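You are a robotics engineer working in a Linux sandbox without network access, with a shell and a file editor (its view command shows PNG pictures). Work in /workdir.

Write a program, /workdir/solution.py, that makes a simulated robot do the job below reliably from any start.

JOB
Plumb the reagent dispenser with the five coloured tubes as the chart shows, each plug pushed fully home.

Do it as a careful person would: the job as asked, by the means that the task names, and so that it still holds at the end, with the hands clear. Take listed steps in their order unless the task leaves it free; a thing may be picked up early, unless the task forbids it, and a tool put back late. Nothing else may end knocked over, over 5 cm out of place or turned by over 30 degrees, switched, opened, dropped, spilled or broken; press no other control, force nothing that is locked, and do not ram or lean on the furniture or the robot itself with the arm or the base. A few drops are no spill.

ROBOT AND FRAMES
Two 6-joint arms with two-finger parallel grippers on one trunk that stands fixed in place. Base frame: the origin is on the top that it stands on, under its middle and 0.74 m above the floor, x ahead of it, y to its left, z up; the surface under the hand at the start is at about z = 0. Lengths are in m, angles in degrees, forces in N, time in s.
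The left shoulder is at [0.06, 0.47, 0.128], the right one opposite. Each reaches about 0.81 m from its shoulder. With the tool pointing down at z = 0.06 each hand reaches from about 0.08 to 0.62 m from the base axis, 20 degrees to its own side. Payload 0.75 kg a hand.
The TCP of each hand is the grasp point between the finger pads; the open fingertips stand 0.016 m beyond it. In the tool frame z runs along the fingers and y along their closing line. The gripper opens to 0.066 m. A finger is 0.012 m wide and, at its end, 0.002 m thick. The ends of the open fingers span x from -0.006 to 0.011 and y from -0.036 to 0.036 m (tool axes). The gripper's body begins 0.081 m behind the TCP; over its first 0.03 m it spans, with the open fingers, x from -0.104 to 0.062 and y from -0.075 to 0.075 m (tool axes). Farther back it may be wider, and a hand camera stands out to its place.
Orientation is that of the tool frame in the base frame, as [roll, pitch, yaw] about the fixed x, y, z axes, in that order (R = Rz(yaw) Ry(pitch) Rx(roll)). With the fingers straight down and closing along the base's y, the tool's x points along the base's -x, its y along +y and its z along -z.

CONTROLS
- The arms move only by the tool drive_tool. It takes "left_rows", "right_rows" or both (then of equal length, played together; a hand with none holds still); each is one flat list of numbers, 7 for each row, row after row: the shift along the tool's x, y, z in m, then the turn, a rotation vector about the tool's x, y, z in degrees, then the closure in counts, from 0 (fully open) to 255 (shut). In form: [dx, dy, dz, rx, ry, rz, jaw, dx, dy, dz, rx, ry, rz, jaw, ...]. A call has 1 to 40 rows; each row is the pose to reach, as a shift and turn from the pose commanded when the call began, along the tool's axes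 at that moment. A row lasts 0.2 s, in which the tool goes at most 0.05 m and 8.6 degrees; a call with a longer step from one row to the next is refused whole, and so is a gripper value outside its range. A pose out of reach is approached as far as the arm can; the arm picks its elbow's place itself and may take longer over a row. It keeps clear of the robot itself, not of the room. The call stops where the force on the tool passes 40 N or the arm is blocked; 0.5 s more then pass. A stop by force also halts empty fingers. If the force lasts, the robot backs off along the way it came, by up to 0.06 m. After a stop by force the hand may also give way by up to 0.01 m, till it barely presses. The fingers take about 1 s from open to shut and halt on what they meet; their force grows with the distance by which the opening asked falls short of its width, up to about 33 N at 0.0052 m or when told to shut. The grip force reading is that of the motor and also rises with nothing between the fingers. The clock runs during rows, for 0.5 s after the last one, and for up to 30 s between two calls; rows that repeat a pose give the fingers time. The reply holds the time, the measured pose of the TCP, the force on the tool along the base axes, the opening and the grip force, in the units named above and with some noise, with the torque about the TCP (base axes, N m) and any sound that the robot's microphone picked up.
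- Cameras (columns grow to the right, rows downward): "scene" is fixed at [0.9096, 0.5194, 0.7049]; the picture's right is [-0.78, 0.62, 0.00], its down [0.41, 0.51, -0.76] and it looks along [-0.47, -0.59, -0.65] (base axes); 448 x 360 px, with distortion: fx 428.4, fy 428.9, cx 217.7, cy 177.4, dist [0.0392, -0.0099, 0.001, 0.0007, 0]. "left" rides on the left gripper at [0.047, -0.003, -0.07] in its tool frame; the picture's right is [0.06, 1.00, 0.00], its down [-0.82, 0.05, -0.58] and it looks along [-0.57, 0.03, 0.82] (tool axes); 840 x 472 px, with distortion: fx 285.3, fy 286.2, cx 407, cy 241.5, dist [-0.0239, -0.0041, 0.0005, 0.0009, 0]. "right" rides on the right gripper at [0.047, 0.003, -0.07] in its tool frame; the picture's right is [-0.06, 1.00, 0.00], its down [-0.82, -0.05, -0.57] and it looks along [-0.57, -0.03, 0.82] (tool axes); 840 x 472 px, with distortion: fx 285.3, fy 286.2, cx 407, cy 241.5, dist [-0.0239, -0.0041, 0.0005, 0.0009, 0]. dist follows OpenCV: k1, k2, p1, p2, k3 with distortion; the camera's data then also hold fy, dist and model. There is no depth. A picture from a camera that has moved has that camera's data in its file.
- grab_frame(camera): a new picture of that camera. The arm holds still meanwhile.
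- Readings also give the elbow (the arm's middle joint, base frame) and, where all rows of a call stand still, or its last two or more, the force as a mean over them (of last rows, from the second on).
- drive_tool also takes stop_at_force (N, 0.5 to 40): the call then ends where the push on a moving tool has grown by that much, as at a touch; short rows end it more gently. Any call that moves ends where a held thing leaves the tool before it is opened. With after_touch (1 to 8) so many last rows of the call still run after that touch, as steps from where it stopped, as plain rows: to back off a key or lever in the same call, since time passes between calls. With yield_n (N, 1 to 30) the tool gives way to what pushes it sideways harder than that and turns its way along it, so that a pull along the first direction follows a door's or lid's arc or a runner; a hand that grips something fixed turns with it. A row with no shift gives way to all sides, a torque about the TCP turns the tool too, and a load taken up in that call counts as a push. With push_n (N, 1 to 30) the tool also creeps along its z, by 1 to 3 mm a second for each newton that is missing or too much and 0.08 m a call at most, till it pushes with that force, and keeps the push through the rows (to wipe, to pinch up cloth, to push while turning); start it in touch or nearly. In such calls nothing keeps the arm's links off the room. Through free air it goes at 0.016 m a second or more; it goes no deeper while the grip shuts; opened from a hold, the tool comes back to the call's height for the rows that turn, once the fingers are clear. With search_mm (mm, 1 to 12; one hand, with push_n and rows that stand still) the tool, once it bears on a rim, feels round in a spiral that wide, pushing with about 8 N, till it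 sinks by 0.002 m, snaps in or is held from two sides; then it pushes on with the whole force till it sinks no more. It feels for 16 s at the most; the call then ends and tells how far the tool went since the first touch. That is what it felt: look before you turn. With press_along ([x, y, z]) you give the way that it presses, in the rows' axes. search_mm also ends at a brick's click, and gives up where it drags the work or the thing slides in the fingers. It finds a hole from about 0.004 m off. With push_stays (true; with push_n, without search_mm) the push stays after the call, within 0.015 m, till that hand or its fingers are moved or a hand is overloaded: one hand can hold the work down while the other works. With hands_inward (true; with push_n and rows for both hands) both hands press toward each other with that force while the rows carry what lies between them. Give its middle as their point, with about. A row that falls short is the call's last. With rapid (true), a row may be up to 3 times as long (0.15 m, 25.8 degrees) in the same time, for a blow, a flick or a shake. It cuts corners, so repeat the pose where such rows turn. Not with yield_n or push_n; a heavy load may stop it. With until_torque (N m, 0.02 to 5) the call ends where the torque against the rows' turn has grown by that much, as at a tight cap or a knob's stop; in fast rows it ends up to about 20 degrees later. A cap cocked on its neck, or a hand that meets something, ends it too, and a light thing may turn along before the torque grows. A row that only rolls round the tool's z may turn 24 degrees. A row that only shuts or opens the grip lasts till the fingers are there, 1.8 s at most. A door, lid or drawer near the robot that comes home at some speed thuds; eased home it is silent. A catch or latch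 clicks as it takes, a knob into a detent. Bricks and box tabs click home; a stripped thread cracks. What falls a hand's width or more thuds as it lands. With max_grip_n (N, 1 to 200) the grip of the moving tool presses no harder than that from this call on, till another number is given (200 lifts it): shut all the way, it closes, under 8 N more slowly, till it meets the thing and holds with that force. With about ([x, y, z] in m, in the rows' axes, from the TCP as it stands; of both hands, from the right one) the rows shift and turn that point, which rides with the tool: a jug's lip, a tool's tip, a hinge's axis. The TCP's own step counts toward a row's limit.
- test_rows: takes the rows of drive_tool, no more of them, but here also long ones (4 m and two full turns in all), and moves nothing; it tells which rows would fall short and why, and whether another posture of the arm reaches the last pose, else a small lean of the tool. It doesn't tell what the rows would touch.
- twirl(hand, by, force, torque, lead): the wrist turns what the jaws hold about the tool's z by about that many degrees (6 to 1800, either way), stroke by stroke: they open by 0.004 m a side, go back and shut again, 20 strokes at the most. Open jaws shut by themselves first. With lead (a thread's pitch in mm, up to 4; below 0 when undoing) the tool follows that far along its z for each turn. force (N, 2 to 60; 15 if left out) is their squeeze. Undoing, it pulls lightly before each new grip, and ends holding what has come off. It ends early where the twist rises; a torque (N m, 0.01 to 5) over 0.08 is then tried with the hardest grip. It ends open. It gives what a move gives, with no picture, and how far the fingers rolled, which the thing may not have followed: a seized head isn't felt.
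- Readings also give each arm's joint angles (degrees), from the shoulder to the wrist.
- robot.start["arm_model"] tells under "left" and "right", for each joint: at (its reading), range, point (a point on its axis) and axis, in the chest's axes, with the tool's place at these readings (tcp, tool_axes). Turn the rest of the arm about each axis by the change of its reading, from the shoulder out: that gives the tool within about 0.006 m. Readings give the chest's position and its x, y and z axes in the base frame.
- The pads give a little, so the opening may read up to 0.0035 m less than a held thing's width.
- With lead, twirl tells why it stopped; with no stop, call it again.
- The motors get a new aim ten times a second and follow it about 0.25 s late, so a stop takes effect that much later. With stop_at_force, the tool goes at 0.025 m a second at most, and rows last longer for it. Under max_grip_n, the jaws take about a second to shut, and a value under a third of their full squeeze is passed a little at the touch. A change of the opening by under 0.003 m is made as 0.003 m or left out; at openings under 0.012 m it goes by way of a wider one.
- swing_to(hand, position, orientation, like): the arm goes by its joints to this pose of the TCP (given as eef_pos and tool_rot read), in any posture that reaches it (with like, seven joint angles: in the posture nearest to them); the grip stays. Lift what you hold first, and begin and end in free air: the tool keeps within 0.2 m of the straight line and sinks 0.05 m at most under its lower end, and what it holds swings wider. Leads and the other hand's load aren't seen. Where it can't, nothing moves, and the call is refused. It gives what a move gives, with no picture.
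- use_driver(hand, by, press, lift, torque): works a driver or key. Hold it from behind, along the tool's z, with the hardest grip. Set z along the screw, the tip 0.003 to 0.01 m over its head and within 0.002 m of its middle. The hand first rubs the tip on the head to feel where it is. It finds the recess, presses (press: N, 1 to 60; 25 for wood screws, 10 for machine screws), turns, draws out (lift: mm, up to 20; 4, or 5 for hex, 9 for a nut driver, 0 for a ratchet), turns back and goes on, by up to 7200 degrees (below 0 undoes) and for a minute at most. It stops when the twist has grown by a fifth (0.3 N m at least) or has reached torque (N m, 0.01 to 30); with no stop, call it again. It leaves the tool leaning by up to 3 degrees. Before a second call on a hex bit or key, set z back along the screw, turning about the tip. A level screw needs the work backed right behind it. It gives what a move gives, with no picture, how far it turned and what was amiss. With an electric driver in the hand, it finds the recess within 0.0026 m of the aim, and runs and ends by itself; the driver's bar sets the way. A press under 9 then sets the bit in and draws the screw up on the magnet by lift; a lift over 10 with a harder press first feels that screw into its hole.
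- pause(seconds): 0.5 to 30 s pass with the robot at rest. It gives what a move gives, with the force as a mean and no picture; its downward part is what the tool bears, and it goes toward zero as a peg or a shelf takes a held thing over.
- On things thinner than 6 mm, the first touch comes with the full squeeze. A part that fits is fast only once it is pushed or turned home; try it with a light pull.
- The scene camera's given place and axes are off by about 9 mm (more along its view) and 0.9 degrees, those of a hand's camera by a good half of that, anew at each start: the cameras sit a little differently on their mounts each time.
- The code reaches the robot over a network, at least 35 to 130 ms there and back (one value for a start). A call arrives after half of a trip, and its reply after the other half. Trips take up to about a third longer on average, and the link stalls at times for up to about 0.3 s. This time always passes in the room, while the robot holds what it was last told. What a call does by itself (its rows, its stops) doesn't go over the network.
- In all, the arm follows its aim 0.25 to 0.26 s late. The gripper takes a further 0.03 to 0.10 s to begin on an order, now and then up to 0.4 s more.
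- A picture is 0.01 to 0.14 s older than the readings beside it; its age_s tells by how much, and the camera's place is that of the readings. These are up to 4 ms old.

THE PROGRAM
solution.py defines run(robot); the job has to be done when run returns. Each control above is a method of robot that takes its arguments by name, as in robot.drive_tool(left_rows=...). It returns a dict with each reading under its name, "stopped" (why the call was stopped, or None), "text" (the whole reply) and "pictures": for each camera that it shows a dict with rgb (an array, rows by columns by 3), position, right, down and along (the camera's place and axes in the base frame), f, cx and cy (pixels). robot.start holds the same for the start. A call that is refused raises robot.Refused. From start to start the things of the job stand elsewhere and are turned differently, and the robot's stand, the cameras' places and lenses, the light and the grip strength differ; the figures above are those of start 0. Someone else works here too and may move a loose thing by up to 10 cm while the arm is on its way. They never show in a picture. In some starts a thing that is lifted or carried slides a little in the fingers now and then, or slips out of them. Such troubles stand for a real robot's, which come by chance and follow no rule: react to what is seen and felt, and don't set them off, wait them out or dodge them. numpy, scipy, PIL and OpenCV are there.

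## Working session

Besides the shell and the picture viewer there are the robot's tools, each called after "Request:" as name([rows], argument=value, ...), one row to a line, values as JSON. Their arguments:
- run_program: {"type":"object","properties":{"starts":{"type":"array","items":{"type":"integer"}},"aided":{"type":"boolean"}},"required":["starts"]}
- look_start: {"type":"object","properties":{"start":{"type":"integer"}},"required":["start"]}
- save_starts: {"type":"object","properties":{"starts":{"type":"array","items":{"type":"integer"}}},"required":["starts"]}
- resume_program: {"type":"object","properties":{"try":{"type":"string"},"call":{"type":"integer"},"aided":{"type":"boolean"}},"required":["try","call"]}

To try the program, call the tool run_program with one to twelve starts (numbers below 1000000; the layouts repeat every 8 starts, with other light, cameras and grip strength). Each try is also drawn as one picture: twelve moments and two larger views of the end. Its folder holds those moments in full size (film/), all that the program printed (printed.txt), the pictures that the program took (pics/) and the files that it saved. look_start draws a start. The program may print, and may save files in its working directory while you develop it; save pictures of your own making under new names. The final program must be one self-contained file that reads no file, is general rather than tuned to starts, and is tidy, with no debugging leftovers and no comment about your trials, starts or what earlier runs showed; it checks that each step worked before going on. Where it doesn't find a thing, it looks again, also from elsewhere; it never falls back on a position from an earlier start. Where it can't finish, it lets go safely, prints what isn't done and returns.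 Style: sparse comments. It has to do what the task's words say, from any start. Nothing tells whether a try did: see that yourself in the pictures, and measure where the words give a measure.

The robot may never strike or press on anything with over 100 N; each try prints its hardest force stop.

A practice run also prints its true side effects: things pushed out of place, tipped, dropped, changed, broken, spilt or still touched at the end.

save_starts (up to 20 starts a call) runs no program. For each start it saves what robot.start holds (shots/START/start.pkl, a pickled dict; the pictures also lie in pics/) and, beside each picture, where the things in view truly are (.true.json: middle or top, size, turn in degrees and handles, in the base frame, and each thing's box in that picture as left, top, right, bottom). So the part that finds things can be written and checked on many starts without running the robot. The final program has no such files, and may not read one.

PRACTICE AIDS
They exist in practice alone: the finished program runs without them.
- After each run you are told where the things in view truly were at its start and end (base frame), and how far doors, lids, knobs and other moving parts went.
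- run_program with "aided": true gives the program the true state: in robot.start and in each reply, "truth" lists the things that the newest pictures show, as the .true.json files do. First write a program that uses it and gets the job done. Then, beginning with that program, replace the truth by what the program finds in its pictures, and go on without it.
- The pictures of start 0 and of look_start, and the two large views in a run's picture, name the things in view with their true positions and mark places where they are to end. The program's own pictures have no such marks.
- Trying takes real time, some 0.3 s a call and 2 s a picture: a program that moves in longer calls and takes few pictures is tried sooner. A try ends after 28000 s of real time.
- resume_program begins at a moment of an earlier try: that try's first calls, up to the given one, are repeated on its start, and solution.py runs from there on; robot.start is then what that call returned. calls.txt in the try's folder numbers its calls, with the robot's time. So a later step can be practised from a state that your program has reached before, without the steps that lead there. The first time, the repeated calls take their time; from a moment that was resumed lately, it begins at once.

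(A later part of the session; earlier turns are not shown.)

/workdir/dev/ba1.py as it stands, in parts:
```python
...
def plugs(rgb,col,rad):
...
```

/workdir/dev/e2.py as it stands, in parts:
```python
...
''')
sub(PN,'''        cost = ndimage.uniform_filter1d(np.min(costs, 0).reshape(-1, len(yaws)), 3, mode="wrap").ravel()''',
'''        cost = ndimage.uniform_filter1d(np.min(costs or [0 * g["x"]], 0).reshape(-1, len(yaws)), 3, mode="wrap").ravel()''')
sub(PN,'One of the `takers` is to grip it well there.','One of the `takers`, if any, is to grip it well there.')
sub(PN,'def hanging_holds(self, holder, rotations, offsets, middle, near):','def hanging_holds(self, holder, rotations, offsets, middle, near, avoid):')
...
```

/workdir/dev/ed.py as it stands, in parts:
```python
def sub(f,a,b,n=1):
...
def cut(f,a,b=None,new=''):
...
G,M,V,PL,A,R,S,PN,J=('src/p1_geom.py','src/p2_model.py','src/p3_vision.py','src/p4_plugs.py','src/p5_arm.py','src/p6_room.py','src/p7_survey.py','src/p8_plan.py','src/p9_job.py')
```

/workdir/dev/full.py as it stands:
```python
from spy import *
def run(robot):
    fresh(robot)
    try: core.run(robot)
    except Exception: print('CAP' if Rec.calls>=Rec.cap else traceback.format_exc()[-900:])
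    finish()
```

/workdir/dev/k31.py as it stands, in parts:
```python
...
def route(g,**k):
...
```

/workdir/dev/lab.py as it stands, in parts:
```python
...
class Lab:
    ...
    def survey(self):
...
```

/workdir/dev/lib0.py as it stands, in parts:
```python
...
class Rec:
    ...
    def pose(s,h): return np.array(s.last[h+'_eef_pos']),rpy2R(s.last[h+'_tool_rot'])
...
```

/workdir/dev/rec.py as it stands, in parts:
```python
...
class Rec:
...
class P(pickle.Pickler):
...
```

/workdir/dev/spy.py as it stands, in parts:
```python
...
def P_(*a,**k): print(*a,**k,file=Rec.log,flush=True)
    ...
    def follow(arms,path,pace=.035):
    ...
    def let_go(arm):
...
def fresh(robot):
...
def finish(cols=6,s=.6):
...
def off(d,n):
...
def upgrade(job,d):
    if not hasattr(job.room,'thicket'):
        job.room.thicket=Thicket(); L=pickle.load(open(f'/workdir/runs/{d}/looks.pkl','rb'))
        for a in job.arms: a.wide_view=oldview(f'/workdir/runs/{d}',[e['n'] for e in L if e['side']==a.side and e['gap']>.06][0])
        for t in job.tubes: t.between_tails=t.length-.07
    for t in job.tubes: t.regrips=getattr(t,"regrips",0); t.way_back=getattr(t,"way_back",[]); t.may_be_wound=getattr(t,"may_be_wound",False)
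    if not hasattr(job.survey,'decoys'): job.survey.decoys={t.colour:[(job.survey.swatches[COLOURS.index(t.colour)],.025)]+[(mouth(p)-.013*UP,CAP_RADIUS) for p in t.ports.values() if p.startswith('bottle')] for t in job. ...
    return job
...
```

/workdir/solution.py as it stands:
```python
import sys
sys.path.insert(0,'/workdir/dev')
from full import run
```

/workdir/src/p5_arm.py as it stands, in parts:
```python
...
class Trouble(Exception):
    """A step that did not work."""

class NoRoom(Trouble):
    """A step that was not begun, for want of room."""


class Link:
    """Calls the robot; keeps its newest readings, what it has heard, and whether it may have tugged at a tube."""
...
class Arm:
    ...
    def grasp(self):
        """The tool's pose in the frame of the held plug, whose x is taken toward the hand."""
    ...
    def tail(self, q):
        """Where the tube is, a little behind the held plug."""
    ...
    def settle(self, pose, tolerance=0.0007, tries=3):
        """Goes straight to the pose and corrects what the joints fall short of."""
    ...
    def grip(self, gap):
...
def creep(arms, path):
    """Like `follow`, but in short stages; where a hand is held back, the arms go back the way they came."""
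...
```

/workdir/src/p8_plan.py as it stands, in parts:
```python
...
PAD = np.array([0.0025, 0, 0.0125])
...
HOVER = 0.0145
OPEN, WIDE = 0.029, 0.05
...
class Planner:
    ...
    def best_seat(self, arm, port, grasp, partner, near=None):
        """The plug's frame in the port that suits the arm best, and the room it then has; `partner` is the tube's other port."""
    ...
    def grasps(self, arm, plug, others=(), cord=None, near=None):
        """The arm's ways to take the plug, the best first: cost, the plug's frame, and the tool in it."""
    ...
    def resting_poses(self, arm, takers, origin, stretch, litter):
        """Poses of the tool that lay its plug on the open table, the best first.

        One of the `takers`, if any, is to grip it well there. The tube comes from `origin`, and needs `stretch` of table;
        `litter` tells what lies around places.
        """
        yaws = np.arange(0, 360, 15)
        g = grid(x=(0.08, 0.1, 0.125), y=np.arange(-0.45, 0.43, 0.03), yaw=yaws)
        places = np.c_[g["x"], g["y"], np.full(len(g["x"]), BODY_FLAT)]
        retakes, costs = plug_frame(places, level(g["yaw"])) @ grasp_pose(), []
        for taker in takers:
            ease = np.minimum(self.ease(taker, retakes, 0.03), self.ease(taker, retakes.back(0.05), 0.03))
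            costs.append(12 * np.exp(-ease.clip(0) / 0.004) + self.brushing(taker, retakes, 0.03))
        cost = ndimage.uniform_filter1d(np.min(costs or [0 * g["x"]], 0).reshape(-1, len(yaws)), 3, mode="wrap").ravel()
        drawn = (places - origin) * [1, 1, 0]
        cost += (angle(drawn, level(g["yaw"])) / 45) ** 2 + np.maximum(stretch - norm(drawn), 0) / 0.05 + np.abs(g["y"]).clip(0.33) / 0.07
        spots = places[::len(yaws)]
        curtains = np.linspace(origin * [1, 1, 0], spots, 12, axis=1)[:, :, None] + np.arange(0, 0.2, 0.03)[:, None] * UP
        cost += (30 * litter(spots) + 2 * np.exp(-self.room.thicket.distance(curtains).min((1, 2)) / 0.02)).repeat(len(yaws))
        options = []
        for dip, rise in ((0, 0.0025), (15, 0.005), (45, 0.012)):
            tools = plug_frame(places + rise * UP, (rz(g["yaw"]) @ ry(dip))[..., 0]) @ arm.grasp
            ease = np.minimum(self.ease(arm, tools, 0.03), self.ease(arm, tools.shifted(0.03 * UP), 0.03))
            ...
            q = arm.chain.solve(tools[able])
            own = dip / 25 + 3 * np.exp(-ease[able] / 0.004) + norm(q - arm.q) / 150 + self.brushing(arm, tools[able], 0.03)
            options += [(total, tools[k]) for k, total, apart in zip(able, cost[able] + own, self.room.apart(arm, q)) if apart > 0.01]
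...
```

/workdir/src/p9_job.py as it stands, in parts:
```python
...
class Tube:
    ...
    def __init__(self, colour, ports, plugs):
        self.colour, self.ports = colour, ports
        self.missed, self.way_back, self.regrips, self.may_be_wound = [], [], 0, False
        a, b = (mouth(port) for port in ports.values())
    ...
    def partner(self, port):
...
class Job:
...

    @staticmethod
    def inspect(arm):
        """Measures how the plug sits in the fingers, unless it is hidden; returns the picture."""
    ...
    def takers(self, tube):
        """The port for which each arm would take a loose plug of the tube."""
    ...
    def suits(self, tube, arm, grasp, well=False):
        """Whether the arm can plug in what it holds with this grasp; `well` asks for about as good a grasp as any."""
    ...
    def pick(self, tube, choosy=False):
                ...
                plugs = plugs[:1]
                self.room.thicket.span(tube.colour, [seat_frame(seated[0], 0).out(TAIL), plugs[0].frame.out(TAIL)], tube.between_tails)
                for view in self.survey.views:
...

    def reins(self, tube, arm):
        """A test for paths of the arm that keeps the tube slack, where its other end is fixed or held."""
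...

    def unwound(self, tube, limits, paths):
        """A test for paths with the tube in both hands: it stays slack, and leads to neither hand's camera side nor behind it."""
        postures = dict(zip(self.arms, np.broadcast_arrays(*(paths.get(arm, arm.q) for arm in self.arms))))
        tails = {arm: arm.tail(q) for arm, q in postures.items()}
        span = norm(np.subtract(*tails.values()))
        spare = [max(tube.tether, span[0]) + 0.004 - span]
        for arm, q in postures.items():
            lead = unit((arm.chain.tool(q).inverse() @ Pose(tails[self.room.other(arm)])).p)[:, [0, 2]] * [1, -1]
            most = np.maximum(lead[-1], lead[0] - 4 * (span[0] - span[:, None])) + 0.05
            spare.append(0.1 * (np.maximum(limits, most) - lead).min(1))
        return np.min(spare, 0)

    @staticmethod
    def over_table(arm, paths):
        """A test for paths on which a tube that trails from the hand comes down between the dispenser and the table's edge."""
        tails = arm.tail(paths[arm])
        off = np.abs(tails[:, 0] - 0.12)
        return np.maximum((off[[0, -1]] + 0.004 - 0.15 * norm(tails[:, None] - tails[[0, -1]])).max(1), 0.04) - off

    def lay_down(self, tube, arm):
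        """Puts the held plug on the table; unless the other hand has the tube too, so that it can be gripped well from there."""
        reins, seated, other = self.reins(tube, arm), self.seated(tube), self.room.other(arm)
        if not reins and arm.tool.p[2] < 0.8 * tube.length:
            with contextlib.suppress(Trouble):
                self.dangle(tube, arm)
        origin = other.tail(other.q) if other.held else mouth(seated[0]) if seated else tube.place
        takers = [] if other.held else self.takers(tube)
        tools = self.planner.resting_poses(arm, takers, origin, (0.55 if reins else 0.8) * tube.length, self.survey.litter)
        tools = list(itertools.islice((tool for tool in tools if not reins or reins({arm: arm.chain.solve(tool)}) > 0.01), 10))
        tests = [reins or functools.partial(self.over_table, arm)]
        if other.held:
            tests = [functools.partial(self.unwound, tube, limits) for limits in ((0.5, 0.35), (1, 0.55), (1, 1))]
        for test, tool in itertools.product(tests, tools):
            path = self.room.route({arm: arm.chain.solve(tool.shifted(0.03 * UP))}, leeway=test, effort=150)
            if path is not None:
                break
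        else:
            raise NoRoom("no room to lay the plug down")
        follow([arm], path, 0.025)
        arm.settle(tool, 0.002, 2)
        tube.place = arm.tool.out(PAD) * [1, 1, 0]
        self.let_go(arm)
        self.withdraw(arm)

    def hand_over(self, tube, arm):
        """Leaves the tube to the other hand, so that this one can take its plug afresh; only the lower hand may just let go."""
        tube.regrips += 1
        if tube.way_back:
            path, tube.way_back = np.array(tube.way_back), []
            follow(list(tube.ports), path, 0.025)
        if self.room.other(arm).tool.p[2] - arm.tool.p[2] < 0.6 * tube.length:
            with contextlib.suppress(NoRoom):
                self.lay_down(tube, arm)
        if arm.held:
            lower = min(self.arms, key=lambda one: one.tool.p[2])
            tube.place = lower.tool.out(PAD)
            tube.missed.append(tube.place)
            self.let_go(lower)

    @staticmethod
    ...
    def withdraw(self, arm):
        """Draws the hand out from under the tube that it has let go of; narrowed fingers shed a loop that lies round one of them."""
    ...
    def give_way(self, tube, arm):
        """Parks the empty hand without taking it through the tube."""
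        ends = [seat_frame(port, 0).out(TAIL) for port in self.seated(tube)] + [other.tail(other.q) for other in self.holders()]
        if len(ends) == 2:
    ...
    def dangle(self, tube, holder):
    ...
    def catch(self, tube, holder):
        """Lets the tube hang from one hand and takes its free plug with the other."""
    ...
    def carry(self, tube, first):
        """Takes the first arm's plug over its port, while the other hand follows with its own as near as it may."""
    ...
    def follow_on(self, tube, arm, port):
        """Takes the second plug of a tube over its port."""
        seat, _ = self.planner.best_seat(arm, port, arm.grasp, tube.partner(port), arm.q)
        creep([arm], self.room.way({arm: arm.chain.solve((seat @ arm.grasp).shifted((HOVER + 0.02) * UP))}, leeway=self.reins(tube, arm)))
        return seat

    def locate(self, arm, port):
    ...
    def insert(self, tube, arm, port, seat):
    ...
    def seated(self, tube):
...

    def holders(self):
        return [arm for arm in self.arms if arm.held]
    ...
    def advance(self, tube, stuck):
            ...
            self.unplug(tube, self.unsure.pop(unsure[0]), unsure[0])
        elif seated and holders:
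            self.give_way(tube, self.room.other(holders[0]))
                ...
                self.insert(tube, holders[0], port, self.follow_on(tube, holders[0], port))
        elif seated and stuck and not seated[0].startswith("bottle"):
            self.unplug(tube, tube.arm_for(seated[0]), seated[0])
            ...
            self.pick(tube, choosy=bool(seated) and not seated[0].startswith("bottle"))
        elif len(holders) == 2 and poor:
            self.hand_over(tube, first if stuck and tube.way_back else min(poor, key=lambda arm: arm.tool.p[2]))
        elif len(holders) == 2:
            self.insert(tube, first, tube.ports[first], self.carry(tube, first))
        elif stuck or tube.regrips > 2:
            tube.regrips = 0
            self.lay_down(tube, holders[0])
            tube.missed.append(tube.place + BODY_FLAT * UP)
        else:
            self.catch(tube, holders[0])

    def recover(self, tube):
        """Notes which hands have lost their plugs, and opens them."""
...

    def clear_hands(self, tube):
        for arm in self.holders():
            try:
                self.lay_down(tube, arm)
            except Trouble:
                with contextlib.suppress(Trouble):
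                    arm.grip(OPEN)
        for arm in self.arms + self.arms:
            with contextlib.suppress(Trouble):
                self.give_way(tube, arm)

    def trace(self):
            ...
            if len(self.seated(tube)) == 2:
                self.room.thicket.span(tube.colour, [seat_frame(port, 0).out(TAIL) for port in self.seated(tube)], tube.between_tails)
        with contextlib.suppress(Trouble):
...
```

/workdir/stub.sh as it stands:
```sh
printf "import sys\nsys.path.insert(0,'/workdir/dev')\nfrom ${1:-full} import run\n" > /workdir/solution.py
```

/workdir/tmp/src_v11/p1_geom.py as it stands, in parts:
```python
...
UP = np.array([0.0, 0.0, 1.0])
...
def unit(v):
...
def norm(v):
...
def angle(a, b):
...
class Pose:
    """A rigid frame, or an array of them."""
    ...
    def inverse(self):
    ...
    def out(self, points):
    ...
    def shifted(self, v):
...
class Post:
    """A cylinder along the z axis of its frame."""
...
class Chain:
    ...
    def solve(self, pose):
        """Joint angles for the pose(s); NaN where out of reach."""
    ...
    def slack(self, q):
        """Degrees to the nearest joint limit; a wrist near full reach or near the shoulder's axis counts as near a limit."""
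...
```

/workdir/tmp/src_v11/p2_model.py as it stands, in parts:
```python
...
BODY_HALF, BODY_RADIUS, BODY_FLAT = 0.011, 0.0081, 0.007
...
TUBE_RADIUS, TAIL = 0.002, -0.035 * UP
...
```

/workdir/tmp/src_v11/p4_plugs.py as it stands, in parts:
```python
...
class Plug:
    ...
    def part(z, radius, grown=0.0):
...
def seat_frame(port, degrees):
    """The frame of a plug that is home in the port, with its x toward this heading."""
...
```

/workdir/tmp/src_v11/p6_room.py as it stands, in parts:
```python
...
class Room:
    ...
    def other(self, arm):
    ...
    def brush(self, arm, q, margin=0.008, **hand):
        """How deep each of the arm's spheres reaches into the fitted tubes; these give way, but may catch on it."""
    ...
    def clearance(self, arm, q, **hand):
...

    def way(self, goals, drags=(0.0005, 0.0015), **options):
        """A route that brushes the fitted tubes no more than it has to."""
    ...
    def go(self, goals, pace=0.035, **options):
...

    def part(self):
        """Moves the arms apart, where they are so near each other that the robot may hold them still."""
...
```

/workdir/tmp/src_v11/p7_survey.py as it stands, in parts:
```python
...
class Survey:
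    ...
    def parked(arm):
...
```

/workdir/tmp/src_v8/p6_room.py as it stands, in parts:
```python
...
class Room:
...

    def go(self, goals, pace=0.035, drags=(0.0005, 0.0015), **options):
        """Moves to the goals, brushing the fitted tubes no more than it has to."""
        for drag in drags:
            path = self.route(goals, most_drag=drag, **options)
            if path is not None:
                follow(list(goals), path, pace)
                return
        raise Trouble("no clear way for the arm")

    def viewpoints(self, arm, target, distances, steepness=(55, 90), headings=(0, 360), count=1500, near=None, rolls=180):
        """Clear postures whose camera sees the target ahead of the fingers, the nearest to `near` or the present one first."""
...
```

```bash
cd /workdir; cp -r src tmp/src_v12; cat dev/ed.py; python - <<'E'
import sys
sys.path.insert(0,'/workdir/dev')
from ed import *
cut(J,'    def reins(self, tube, arm):','    @staticmethod\n    def over_table','''    def unwound(self, tube, limits, paths):
        """A test for paths while each plug is held or seated: the tube stays slack, and leads to no hand's camera side nor behind it."""
        postures = dict(zip(self.holders(), np.broadcast_arrays(*(paths.get(arm, arm.q) for arm in self.holders()))))
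        ends = [arm.tail(q) for arm, q in postures.items()] + self.anchors(tube)
        span = norm(ends[0] - ends[1])
        spare = [max(tube.tether - 0.019 * len(self.seated(tube)), span[0]) + 0.004 - span]
        for (arm, q), far_end in zip(postures.items(), ends[::-1]):
            lead = unit((arm.chain.tool(q).inverse() @ Pose(far_end)).p)[:, [0, 2]] * [1, -1]
            most = np.maximum(lead[-1], lead[0] - 4 * (span[0] - span[:, None])) + 0.05
            spare.append(0.1 * (np.maximum(limits, most) - lead).min(1))
        return np.min(spare, 0)

    def reins(self, tube):
        """Tests for the paths of a plug whose partner is seated, the strictest first."""
        return [functools.partial(self.unwound, tube, limits) for limits in ((0.5, 0.35), (1, 0.55), (1, 1))]

''')
cut(J,'    def lay_down(self, tube, arm):','    @staticmethod\n    def let_go','''    def lay_down(self, tube, arm):
        """Puts the held plug on the table, so that it can be gripped well from there; one whose partner is seated may be left hanging."""
        anchors = self.anchors(tube)
        self.give_way(tube, self.room.other(arm))
        if not anchors and arm.tool.p[2] < 0.8 * tube.length:
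            with contextlib.suppress(Trouble):
                self.dangle(tube, arm)
        origin, stretch = (anchors[0], 0.55) if anchors else (tube.place, 0.8)
        tools = self.planner.resting_poses(arm, self.takers(tube), origin, stretch * tube.length, self.survey.litter)
        tools = [tool for tool in tools if all(norm((tool @ arm.held.frame).out(TAIL) - end) < tube.tether - 0.025 for end in anchors)]
        tests = self.reins(tube) if anchors else [functools.partial(self.over_table, arm), None]
        for test, tool in itertools.product(tests, tools[:10]):
            path = self.room.route({arm: arm.chain.solve(tool.shifted(0.03 * UP))}, leeway=test, effort=150)
            if path is not None:
                creep([arm], path) if anchors else follow([arm], path, 0.025)
                arm.settle(tool, 0.002, 2)
                break
        else:
            if not anchors:
                raise Trouble("no room to lay the plug down")
        tube.place = arm.tool.out(PAD) * [1, 1, 0]
        self.let_go(arm)
        self.withdraw(arm)

    def start_over(self, tube, arm, stuck):
        """Lays the loose tube down to take it afresh; by its other plug, if this one has led nowhere."""
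        swap = stuck or tube.regrips > 2
        tube.regrips, tube.afresh = 0 if swap else tube.regrips + 1, False
        self.lay_down(tube, arm)
        if swap:
            tube.missed.append(tube.place + BODY_FLAT * UP)

    def loosen(self, tube):
        """Goes back to where the tube hung, and lets go of its lower plug."""
        if tube.way_back:
            path, tube.way_back = np.array(tube.way_back), []
            follow(list(tube.ports), path, 0.025)
        lower = min(self.arms, key=lambda arm: arm.tool.p[2])
        tube.place = lower.tool.out(PAD)
        tube.missed.append(tube.place)
        self.let_go(lower)

''')
sub(J,'''        ends = [seat_frame(port, 0).out(TAIL) for port in self.seated(tube)] + [other.tail(other.q) for other in self.holders()]''','''        ends = self.anchors(tube) + [other.tail(other.q) for other in self.holders()]''')
sub(J,'''[seat_frame(seated[0], 0).out(TAIL), plugs[0].frame.out(TAIL)]''','''self.anchors(tube) + [plugs[0].frame.out(TAIL)]''')
sub(J,'''[seat_frame(port, 0).out(TAIL) for port in self.seated(tube)], tube.between_tails)''','''self.anchors(tube), tube.between_tails)''')
sub(J,'''    def holders(self):''','''    def anchors(self, tube):
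        """Where the tube leaves its seated plugs."""
        return [seat_frame(port, 0).out(TAIL) for port in self.seated(tube)]

    def holders(self):''')
sub(J,'''        creep([arm], self.room.way({arm: arm.chain.solve((seat @ arm.grasp).shifted((HOVER + 0.02) * UP))}, leeway=self.reins(tube, arm)))
        return seat
''','''        for drag, test in itertools.product((0.0005, 0.0015), self.reins(tube)):
            path = self.room.route({arm: arm.chain.solve((seat @ arm.grasp).shifted((HOVER + 0.02) * UP))}, leeway=test, most_drag=drag)
            if path is not None:
                creep([arm], path)
                return seat
        raise Trouble("no clear way to the port")
''')
cut(J,'        elif seated and holders:','        elif seated and stuck','''        elif seated and poor:
            self.lay_down(tube, holders[0])
        elif seated and holders:
            self.give_way(tube, self.room.other(holders[0]))
            port = tube.partner(seated[0])
            self.insert(tube, holders[0], port, self.follow_on(tube, holders[0], port))
''')
cut(J,'        elif len(holders) == 2 and poor:','    def recover(','''        elif len(holders) == 2 and poor:
            failed_at_port, tube.regrips = stuck and tube.way_back, tube.regrips + 1
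            self.loosen(tube)
            tube.afresh = bool(failed_at_port and first.held) or tube.regrips > 2
        elif len(holders) == 2:
            self.insert(tube, first, tube.ports[first], self.carry(tube, first))
        elif poor or tube.afresh:
            self.start_over(tube, holders[0], stuck)
        else:
            self.catch(tube, holders[0])

''')
cut(J,'    def clear_hands(self, tube):','        for arm in self.arms + self.arms:\n            with contextlib.suppress(Trouble):\n                self.give_way','''    def clear_hands(self, tube):
        with contextlib.suppress(Trouble):
            if len(self.holders()) == 2:
                self.loosen(tube)
            for arm in self.holders():
                self.lay_down(tube, arm)
        for arm in self.holders():
            with contextlib.suppress(Trouble):
                arm.grip(OPEN)
''')
sub(J,'''        self.missed, self.way_back, self.regrips, self.may_be_wound = [], [], 0, False''','''        self.missed, self.way_back, self.regrips, self.afresh, self.may_be_wound = [], [], 0, False, False''')
sub(A,'''class NoRoom(Trouble):
    """A step that was not begun, for want of room."""


''','')
sub(PN,'''for dip, rise in ((0, 0.0025), (15, 0.005), (45, 0.012)):''','''for dip, rise, dislike in ((0, 0.0025, 0), (15, 0.005, 0.6), (45, 0.012, 1.8), (70, 0.06, 7)):''')
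sub(PN,'own = dip / 25 + 3','own = dislike + 3')
sub(PN,'One of the `takers`, if any, is','One of the `takers` is')
sub(PN,'np.min(costs or [0 * g["x"]], 0)','np.min(costs, 0)')
E
sed -i 's/t.may_be_wound=getattr(t,"may_be_wound",False)/t.may_be_wound=getattr(t,"may_be_wound",False); t.afresh=getattr(t,"afresh",False)/' dev/spy.py
grep -n "NoRoom\|room.way\|\.way(\|hand_over\|reins" src/*.py
```

```text
def sub(f,a,b,n=1):
    f='/workdir/'+f; s=open(f).read(); assert s.count(a)>=1,(f,a); assert n==0 or s.count(a)==n,(f,a,s.count(a)); open(f,'w').write(s.replace(a,b))
def cut(f,a,b=None,new=''):
    f='/workdir/'+f; s=open(f).read(); i=s.index(a); j=s.index(b,i) if b else len(s); open(f,'w').write(s[:i]+new+s[j:])
G,M,V,PL,A,R,S,PN,J=('src/p1_geom.py','src/p2_model.py','src/p3_vision.py','src/p4_plugs.py','src/p5_arm.py','src/p6_room.py','src/p7_survey.py','src/p8_plan.py','src/p9_job.py')
src/p6_room.py:174:        follow(list(goals), self.way(goals, **options), pace)
src/p9_job.py:169:    def reins(self, tube):
src/p9_job.py:190:        tests = self.reins(tube) if anchors else [functools.partial(self.over_table, arm), None]
src/p9_job.py:399:        for drag, test in itertools.product((0.0005, 0.0015), self.reins(tube)):
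```

```bash
cd /workdir; python - <<'E'
import sys
sys.path.insert(0,'/workdir/dev')
from ed import *
cut(R,'    def way(self, goals','    def part(self)','''    def go(self, goals, pace=0.035, drags=(0.0005, 0.0015), **options):
        """Follows a route that brushes the fitted tubes no more than it has to."""
        for drag in drags:
            path = self.route(goals, most_drag=drag, **options)
            if path is not None:
                follow(list(goals), path, pace)
                return
        raise Trouble("no clear way for the arm")

''')
E
cat > dev/k33.py <<'E'
from spy import *
import sys
class Stop(Exception): pass
def creep(arms,path): raise Stop(len(path))
core.creep=creep
for d in sys.argv[1:]:
    D=glob.glob(f'/workdir/runs/{d}*')[0]
    for m in re.finditer(r"## call (\d+) \S+ \S+ (\w+) seated \['([^']+)'\] held \['(\w)'\] unsure \[\]",open(D+'/log.txt').read()):
        job=off(d,int(m[1])); tube=next(t for t in job.tubes if t.colour==m[2]); arm=job.holders()[0]; other=job.room.other(arm)
        q=job.survey.parked(other); pose=other.nominal.tool(q)
        job.link.readings[other.side+'_eef_pos']=pose.p; job.link.readings[other.side+'_tool_rot']=Rotation.from_matrix(pose.R).as_euler('xyz',degrees=True); job.link.readings[other.side+'_joint angles']=np.insert(q,2,0)
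        r0=job.room.route; log=[]
        def route(g,**k):
            p=r0(g,**k); log.append((k['leeway'].args[1],k.get('most_drag'),p is not None and round(np.abs(np.diff(p,axis=0)).sum()/np.abs(p[-1]-p[0]).sum(),2))); return p
        job.room.route=route
        try: job.follow_on(tube,arm,tube.partner(m[3]))
        except Stop: pass
        except Trouble as e: log.append(e)
        print(d,m[1],m[2],log,flush=True)
E
cd dev; for s in 95 96 98 99 100 101 103; do (timeout 500 python k33.py 063_start$s > ../tmp/k33_$s.txt 2>&1 &) ; done; sleep 45; cat ../tmp/k33_*.txt; nproc
```

```text
063_start100 114 orange [((0.5, 0.35), 0.0005, np.float64(1.0))]
063_start100 247 blue [((0.5, 0.35), 0.0005, np.float64(1.0))]
063_start100 375 red [((0.5, 0.35), 0.0005, np.float64(1.0))]
063_start100 515 yellow [((0.5, 0.35), 0.0005, np.float64(1.0))]
063_start100 694 green [((0.5, 0.35), 0.0005, np.float64(2.09))]
063_start101 106 blue [((0.5, 0.35), 0.0005, np.float64(1.0))]
063_start101 226 red [((0.5, 0.35), 0.0005, np.float64(1.0))]
063_start101 362 orange [((0.5, 0.35), 0.0005, np.float64(1.0))]
063_start101 517 yellow [((0.5, 0.35), 0.0005, np.float64(1.0))]
063_start101 803 green [((0.5, 0.35), 0.0005, np.float64(1.0))]
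063_start101 946 orange [((0.5, 0.35), 0.0005, np.float64(1.02))]
063_start101 957 orange [((0.5, 0.35), 0.0005, False), ((1, 0.55), 0.0005, False), ((1, 1), 0.0005, False), ((0.5, 0.35), 0.0015, False), ((1, 0.55), 0.0015, False), ((1, 1), 0.0015, False), Trouble('no clear way to the port')]
063_start101 957 orange [((0.5, 0.35), 0.0005, False), ((1, 0.55), 0.0005, False), ((1, 1), 0.0005, False), ((0.5, 0.35), 0.0015, False), ((1, 0.55), 0.0015, False), ((1, 1), 0.0015, False), Trouble('no clear way to the port')]
063_start101 957 orange [((0.5, 0.35), 0.0005, False), ((1, 0.55), 0.0005, False), ((1, 1), 0.0005, False), ((0.5, 0.35), 0.0015, False), ((1, 0.55), 0.0015, False), ((1, 1), 0.0015, False), Trouble('no clear way to the port')]
063_start101 957 orange [((0.5, 0.35), 0.0005, False), ((1, 0.55), 0.0005, False), ((1, 1), 0.0005, False), ((0.5, 0.35), 0.0015, False), ((1, 0.55), 0.0015, False), ((1, 1), 0.0015, False), Trouble('no clear way to the port')]
063_start101 957 orange [((0.5, 0.35), 0.0005, False), ((1, 0.55), 0.0005, False), ((1, 1), 0.0005, False), ((0.5, 0.35), 0.0015, False), ((1, 0.55), 0.0015, False), ((1, 1), 0.0015, False), Trouble('no clear way to the port')]
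063_start101 957 orange [((0.5, 0.35), 0.0005, False), ((1, 0.55), 0.0005, False), ((1, 1), 0.0005, False), ((0.5, 0.35), 0.0015, False), ((1, 0.55), 0.0015, False), ((1, 1), 0.0015, False), Trouble('no clear way to the port')]
063_start101 957 orange [((0.5, 0.35), 0.0005, False), ((1, 0.55), 0.0005, False), ((1, 1), 0.0005, False), ((0.5, 0.35), 0.0015, False), ((1, 0.55), 0.0015, False), ((1, 1), 0.0015, False), Trouble('no clear way to the port')]
063_start101 957 orange [((0.5, 0.35), 0.0005, False), ((1, 0.55), 0.0005, False), ((1, 1), 0.0005, False), ((0.5, 0.35), 0.0015, False), ((1, 0.55), 0.0015, False), ((1, 1), 0.0015, False), Trouble('no clear way to the port')]
063_start101 957 orange [((0.5, 0.35), 0.0005, False), ((1, 0.55), 0.0005, False), ((1, 1), 0.0005, False), ((0.5, 0.35), 0.0015, False), ((1, 0.55), 0.0015, False), ((1, 1), 0.0015, False), Trouble('no clear way to the port')]
063_start103 107 orange [((0.5, 0.35), 0.0005, np.float64(1.0))]
063_start103 227 blue [((0.5, 0.35), 0.0005, np.float64(1.0))]
063_start103 341 red [((0.5, 0.35), 0.0005, np.float64(1.0))]
063_start103 519 green [((0.5, 0.35), 0.0005, np.float64(1.0))]
063_start103 701 yellow [((0.5, 0.35), 0.0005, np.float64(1.0))]
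063_start95 108 orange [((0.5, 0.35), 0.0005, np.float64(1.0))]
063_start95 222 blue [((0.5, 0.35), 0.0005, np.float64(1.0))]
063_start95 343 red [((0.5, 0.35), 0.0005, np.float64(1.0))]
063_start95 475 green [((0.5, 0.35), 0.0005, np.float64(1.0))]
063_start95 620 yellow [((0.5, 0.35), 0.0005, np.float64(6.3))]
063_start96 114 orange [((0.5, 0.35), 0.0005, np.float64(1.0))]
063_start96 247 blue [((0.5, 0.35), 0.0005, np.float64(1.0))]
063_start96 420 red [((0.5, 0.35), 0.0005, np.float64(1.0))]
063_start96 562 yellow [((0.5, 0.35), 0.0005, np.float64(1.0))]
063_start96 735 green [((0.5, 0.35), 0.0005, np.float64(1.25))]
063_start98 111 orange [((0.5, 0.35), 0.0005, np.float64(1.0))]
063_start98 222 blue [((0.5, 0.35), 0.0005, np.float64(1.0))]
063_start98 351 red [((0.5, 0.35), 0.0005, np.float64(1.0))]
063_start98 480 yellow [((0.5, 0.35), 0.0005, np.float64(1.0))]
063_start98 696 green [((0.5, 0.35), 0.0005, np.float64(3.17))]
063_start99 109 orange [((0.5, 0.35), 0.0005, np.float64(1.0))]
063_start99 220 blue [((0.5, 0.35), 0.0005, np.float64(1.0))]
063_start99 367 red [((0.5, 0.35), 0.0005, np.float64(1.0))]
063_start99 504 yellow [((0.5, 0.35), 0.0005, np.float64(1.0))]
063_start99 679 green [((0.5, 0.35), 0.0005, np.float64(1.14))]
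2
```

```bash
cd /workdir; grep -n "call 9[0-9][0-9]" -A6 runs/063_start101/log.txt | cut -c1-260 | head -70; cat > dev/k34.py <<'E'
from spy import *
job=off('063_start101',957); tube=next(t for t in job.tubes if t.colour=='orange'); l,r=job.arms
print('len',tube.length,'tether',tube.tether,'r',r.tool.p,r.tool.R[:,2],r.tail(r.q),r.chain.slack(r.q),job.room.brush(r,r.q,.012).max(),job.room.clearance(r,r.q),job.seated(tube), 'lean',angle(r.grasp.R[:,2],UP), r.grasp.out(PAD))
print(job.planner.best_seat(r,'pump OUT',r.grasp,'nozzle',r.q)[1],job.suits(tube,r,r.grasp))
class Stop(Exception): pass
def creep(arms,path): P=r.chain.tool(path[-1,0])@r.held.frame; print('to',P.p,P.R[:,2]); raise Stop(len(path))
core.creep=creep; job.give_way=lambda *a:None
def lg(arm): print('let go on the spot'); raise Stop
job.let_go=lg
try: job.lay_down(tube,r)
except Stop: pass
E
cd dev; python k34.py
```

```text
229:## call 922 t=1494 cpu=198 orange seated ['nozzle'] held [] unsure [] 
230- follow 211 [ 1.4  4.1  0.4  7.  -3.4  1.4] tilt 31
231- <drag r c931 114 deepest 6> follow 212 [ -4.9   7.2   3.9  16.6   3.4 -33.8] tilt 30
232- follow 213 [  0.4 -14.    4.9  -4.6  -1.5 -13.1] tilt 32
233- follow 214 [  1.1   5.7  -4.2  -2.2  -4.6 -16.7] tilt 37
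234- follow 215 [  5.1  10.  -10.4  29.  -19.2 -49.1] tilt 37
235- <OFF c940 [ 0.1 -1.6  3.  -0.3 -1.   0.4] > <OFF c942 [ 0.  -0.9  1.7 -0.1 -0.8  0.1] > <OFF c945 [-0.   1.6 -3.2 -0.1  1.8  0. ] > held r 216 gap 0.0135 pad [-5.6 -1.5 -4.2] lean 38.2 chg 6.7 13.1 28/0.50 T 0/46
--
237:## call 946 t=1538 cpu=208 orange seated ['nozzle'] held ['r'] unsure [] 
238- <OFF c949 [ 0.  -0.6  1.2 -0.  -0.1 -0. ] > <drag r c953 192 deepest 7> held r 217 gap 0.0126 pad [-8.5 -1.1 -3.1] lean 28.4 chg 2.2 10.1 28/0.53 T 28/47
239- port pump OUT hd -100 fix [-0.9  0.  -0.5  0.1 -0.2  0.3] 25 0.56 tip [1.9 1.9 4.7] tilt 10.3
240- <drag r c956 225 deepest 7>
241- TROUBLE 957 a pose is out of reach [([-0.001, 0.138, 0.116], -173.0, 12), ([0.0, 0.222, 0.116], -132.0, 0)] ['advance', 'insert', 'find_bore', 'align', 'settle', 'slide', 'straight']
242-
243:## call 957 t=1552 cpu=210 orange seated ['nozzle'] held ['r'] unsure [] 
244-
245- TROUBLE 957 no room to lay the plug down [([-0.001, 0.138, 0.116], -173.0, 12), ([0.0, 0.222, 0.116], -132.0, 0)] ['advance', 'lay_down']
246-
247:## call 957 t=1552 cpu=212 orange seated ['nozzle'] held ['r'] unsure [] STUCK
248-
249- TROUBLE 957 no room to lay the plug down [([-0.001, 0.138, 0.116], -173.0, 12), ([0.0, 0.222, 0.116], -132.0, 0)] ['advance', 'lay_down']
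250-
251:## call 957 t=1552 cpu=214 orange seated ['nozzle'] held ['r'] unsure [] 
252-
253- TROUBLE 957 no room to lay the plug down [([-0.001, 0.138, 0.116], -173.0, 12), ([0.0, 0.222, 0.116], -132.0, 0)] ['advance', 'lay_down']
254-
255:## call 957 t=1552 cpu=215 orange seated ['nozzle'] held ['r'] unsure [] 
256-
257- TROUBLE 957 no room to lay the plug down [([-0.001, 0.138, 0.116], -173.0, 12), ([0.0, 0.222, 0.116], -132.0, 0)] ['advance', 'lay_down']
258-
259:## call 957 t=1552 cpu=217 orange seated ['nozzle'] held ['r'] unsure [] STUCK
260-
261- TROUBLE 957 no room to lay the plug down [([-0.001, 0.138, 0.116], -173.0, 12), ([0.0, 0.222, 0.116], -132.0, 0)] ['advance', 'lay_down']
262-
263:## call 957 t=1552 cpu=219 orange seated ['nozzle'] held ['r'] unsure [] 
264-
265- TROUBLE 957 no room to lay the plug down [([-0.001, 0.138, 0.116], -173.0, 12), ([0.0, 0.222, 0.116], -132.0, 0)] ['advance', 'lay_down']
266-
267:## call 957 t=1552 cpu=221 orange seated ['nozzle'] held ['r'] unsure [] 
268-
269- TROUBLE 957 no room to lay the plug down [([-0.001, 0.138, 0.116], -173.0, 12), ([0.0, 0.222, 0.116], -132.0, 0)] ['advance', 'lay_down']
270-
271:## call 957 t=1552 cpu=222 orange seated ['nozzle'] held ['r'] unsure [] STUCK
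272-
273- TROUBLE 957 no room to lay the plug down [([-0.001, 0.138, 0.116], -173.0, 12), ([0.0, 0.222, 0.116], -132.0, 0)] ['advance', 'lay_down']
274-
275:## call 957 t=1552 cpu=224 orange seated ['nozzle'] held ['r'] unsure [] 
276-
277- TROUBLE 957 no room to lay the plug down [([-0.001, 0.138, 0.116], -173.0, 12), ([0.0, 0.222, 0.116], -132.0, 0)] ['advance', 'lay_down']
len 0.2916 tether 0.21098969427582936 r [0.0033 0.1421 0.1315] [ 0.0565  0.6127 -0.7883] [0.0014 0.1344 0.1503] 3.0465497680011833 0.014640974957495927 0.021008481660947674 ['nozzle'] lean 28.38936055830556 [-0.0085 -0.0011 -0.0031]
-0.02 False
let go on the spot
```

```bash
cd /workdir; cat >> dev/k34.py <<'E'
tools=job.planner.resting_poses(r,job.takers(tube),job.anchors(tube)[0],.55*tube.length,job.survey.litter); print(len(tools))
d=np.array([norm((t@r.held.frame).out(TAIL)-job.anchors(tube)[0]) for t in tools]); print(np.sort(d)[:10].round(3))
tools=[t for t,x in zip(tools,d) if x<tube.tether-.025]
for t in tools[:5]:
    P=t@r.held.frame; print(P.p.round(3),P.R[:,2].round(2),[job.room.route({r:r.chain.solve(t.shifted(.03*UP))},leeway=job.reins(tube)[2],effort=150,most_drag=d) is not None for d in (.0005,.0015,.005)])
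E
cd dev; python k34.py
```

```text
len 0.2916 tether 0.21098969427582936 r [0.0033 0.1421 0.1315] [ 0.0565  0.6127 -0.7883] [0.0014 0.1344 0.1503] 3.0465497680011833 0.014640974957495927 0.021008481660947674 ['nozzle'] lean 28.38936055830556 [-0.0085 -0.0011 -0.0031]
-0.02 False
let go on the spot
1699
[0.233 0.258 0.259 0.259 0.26  0.262 0.264 0.264 0.267 0.267]
```

```bash
cd /workdir; cat stub.sh; cat > dev/forced.py <<'E'
from spy import *
def run(robot):
    fresh(robot); Rec.cap=1500
    w0=Job.ways_to_pick; c0=Job.catch; seen={}; shot=int(os.getcwd().split('start')[1])
    def ways(self,tube,plugs):
        w=w0(self,tube,plugs); k=COLOURS.index(tube.colour)+shot
        if tube.colour in seen or not w or k%5==4: return w
        seen[tube.colour]=1; more=[]
        for arm,plug in itertools.product(self.arms,plugs):
            others=[Post((0,0),BODY_RADIUS,(-0.012,0.02),p.frame) for p in plugs if p is not plug]
            for cost,frame,grasp in self.planner.grasps(arm,plug,others=others):
                lean=angle(grasp.R[:,2],UP); flip=grasp.R[1,1]<0
                if (flip if k%2 else (lean>75 and not flip)) and cost<9: more.append((cost,arm,plug,frame,grasp)); break
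        more.sort(key=lambda x:x[0]); P_(' FORCED',k%2,[round(m[0],1) for m in more])
        if not more: tube.afresh=True
        return more or w
    def catch(self,tube,holder):
        c0(self,tube,holder)
        if tube.colour not in seen:
            seen[tube.colour]=1; P_(' FORCED loosen'); self.loosen(tube); tube.afresh=True
    Job.ways_to_pick=ways; Job.catch=catch
    try: core.run(robot)
    except Exception: print('CAP' if Rec.calls>=Rec.cap else traceback.format_exc()[-900:])
    finish()
E
sh stub.sh forced; cat solution.py; python -c "
import sys; sys.path.insert(0,'dev'); import forced"
```

```text
printf "import sys\nsys.path.insert(0,'/workdir/dev')\nfrom ${1:-full} import run\n" > /workdir/solution.py
import sys
sys.path.insert(0,'/workdir/dev')
from forced import run
```

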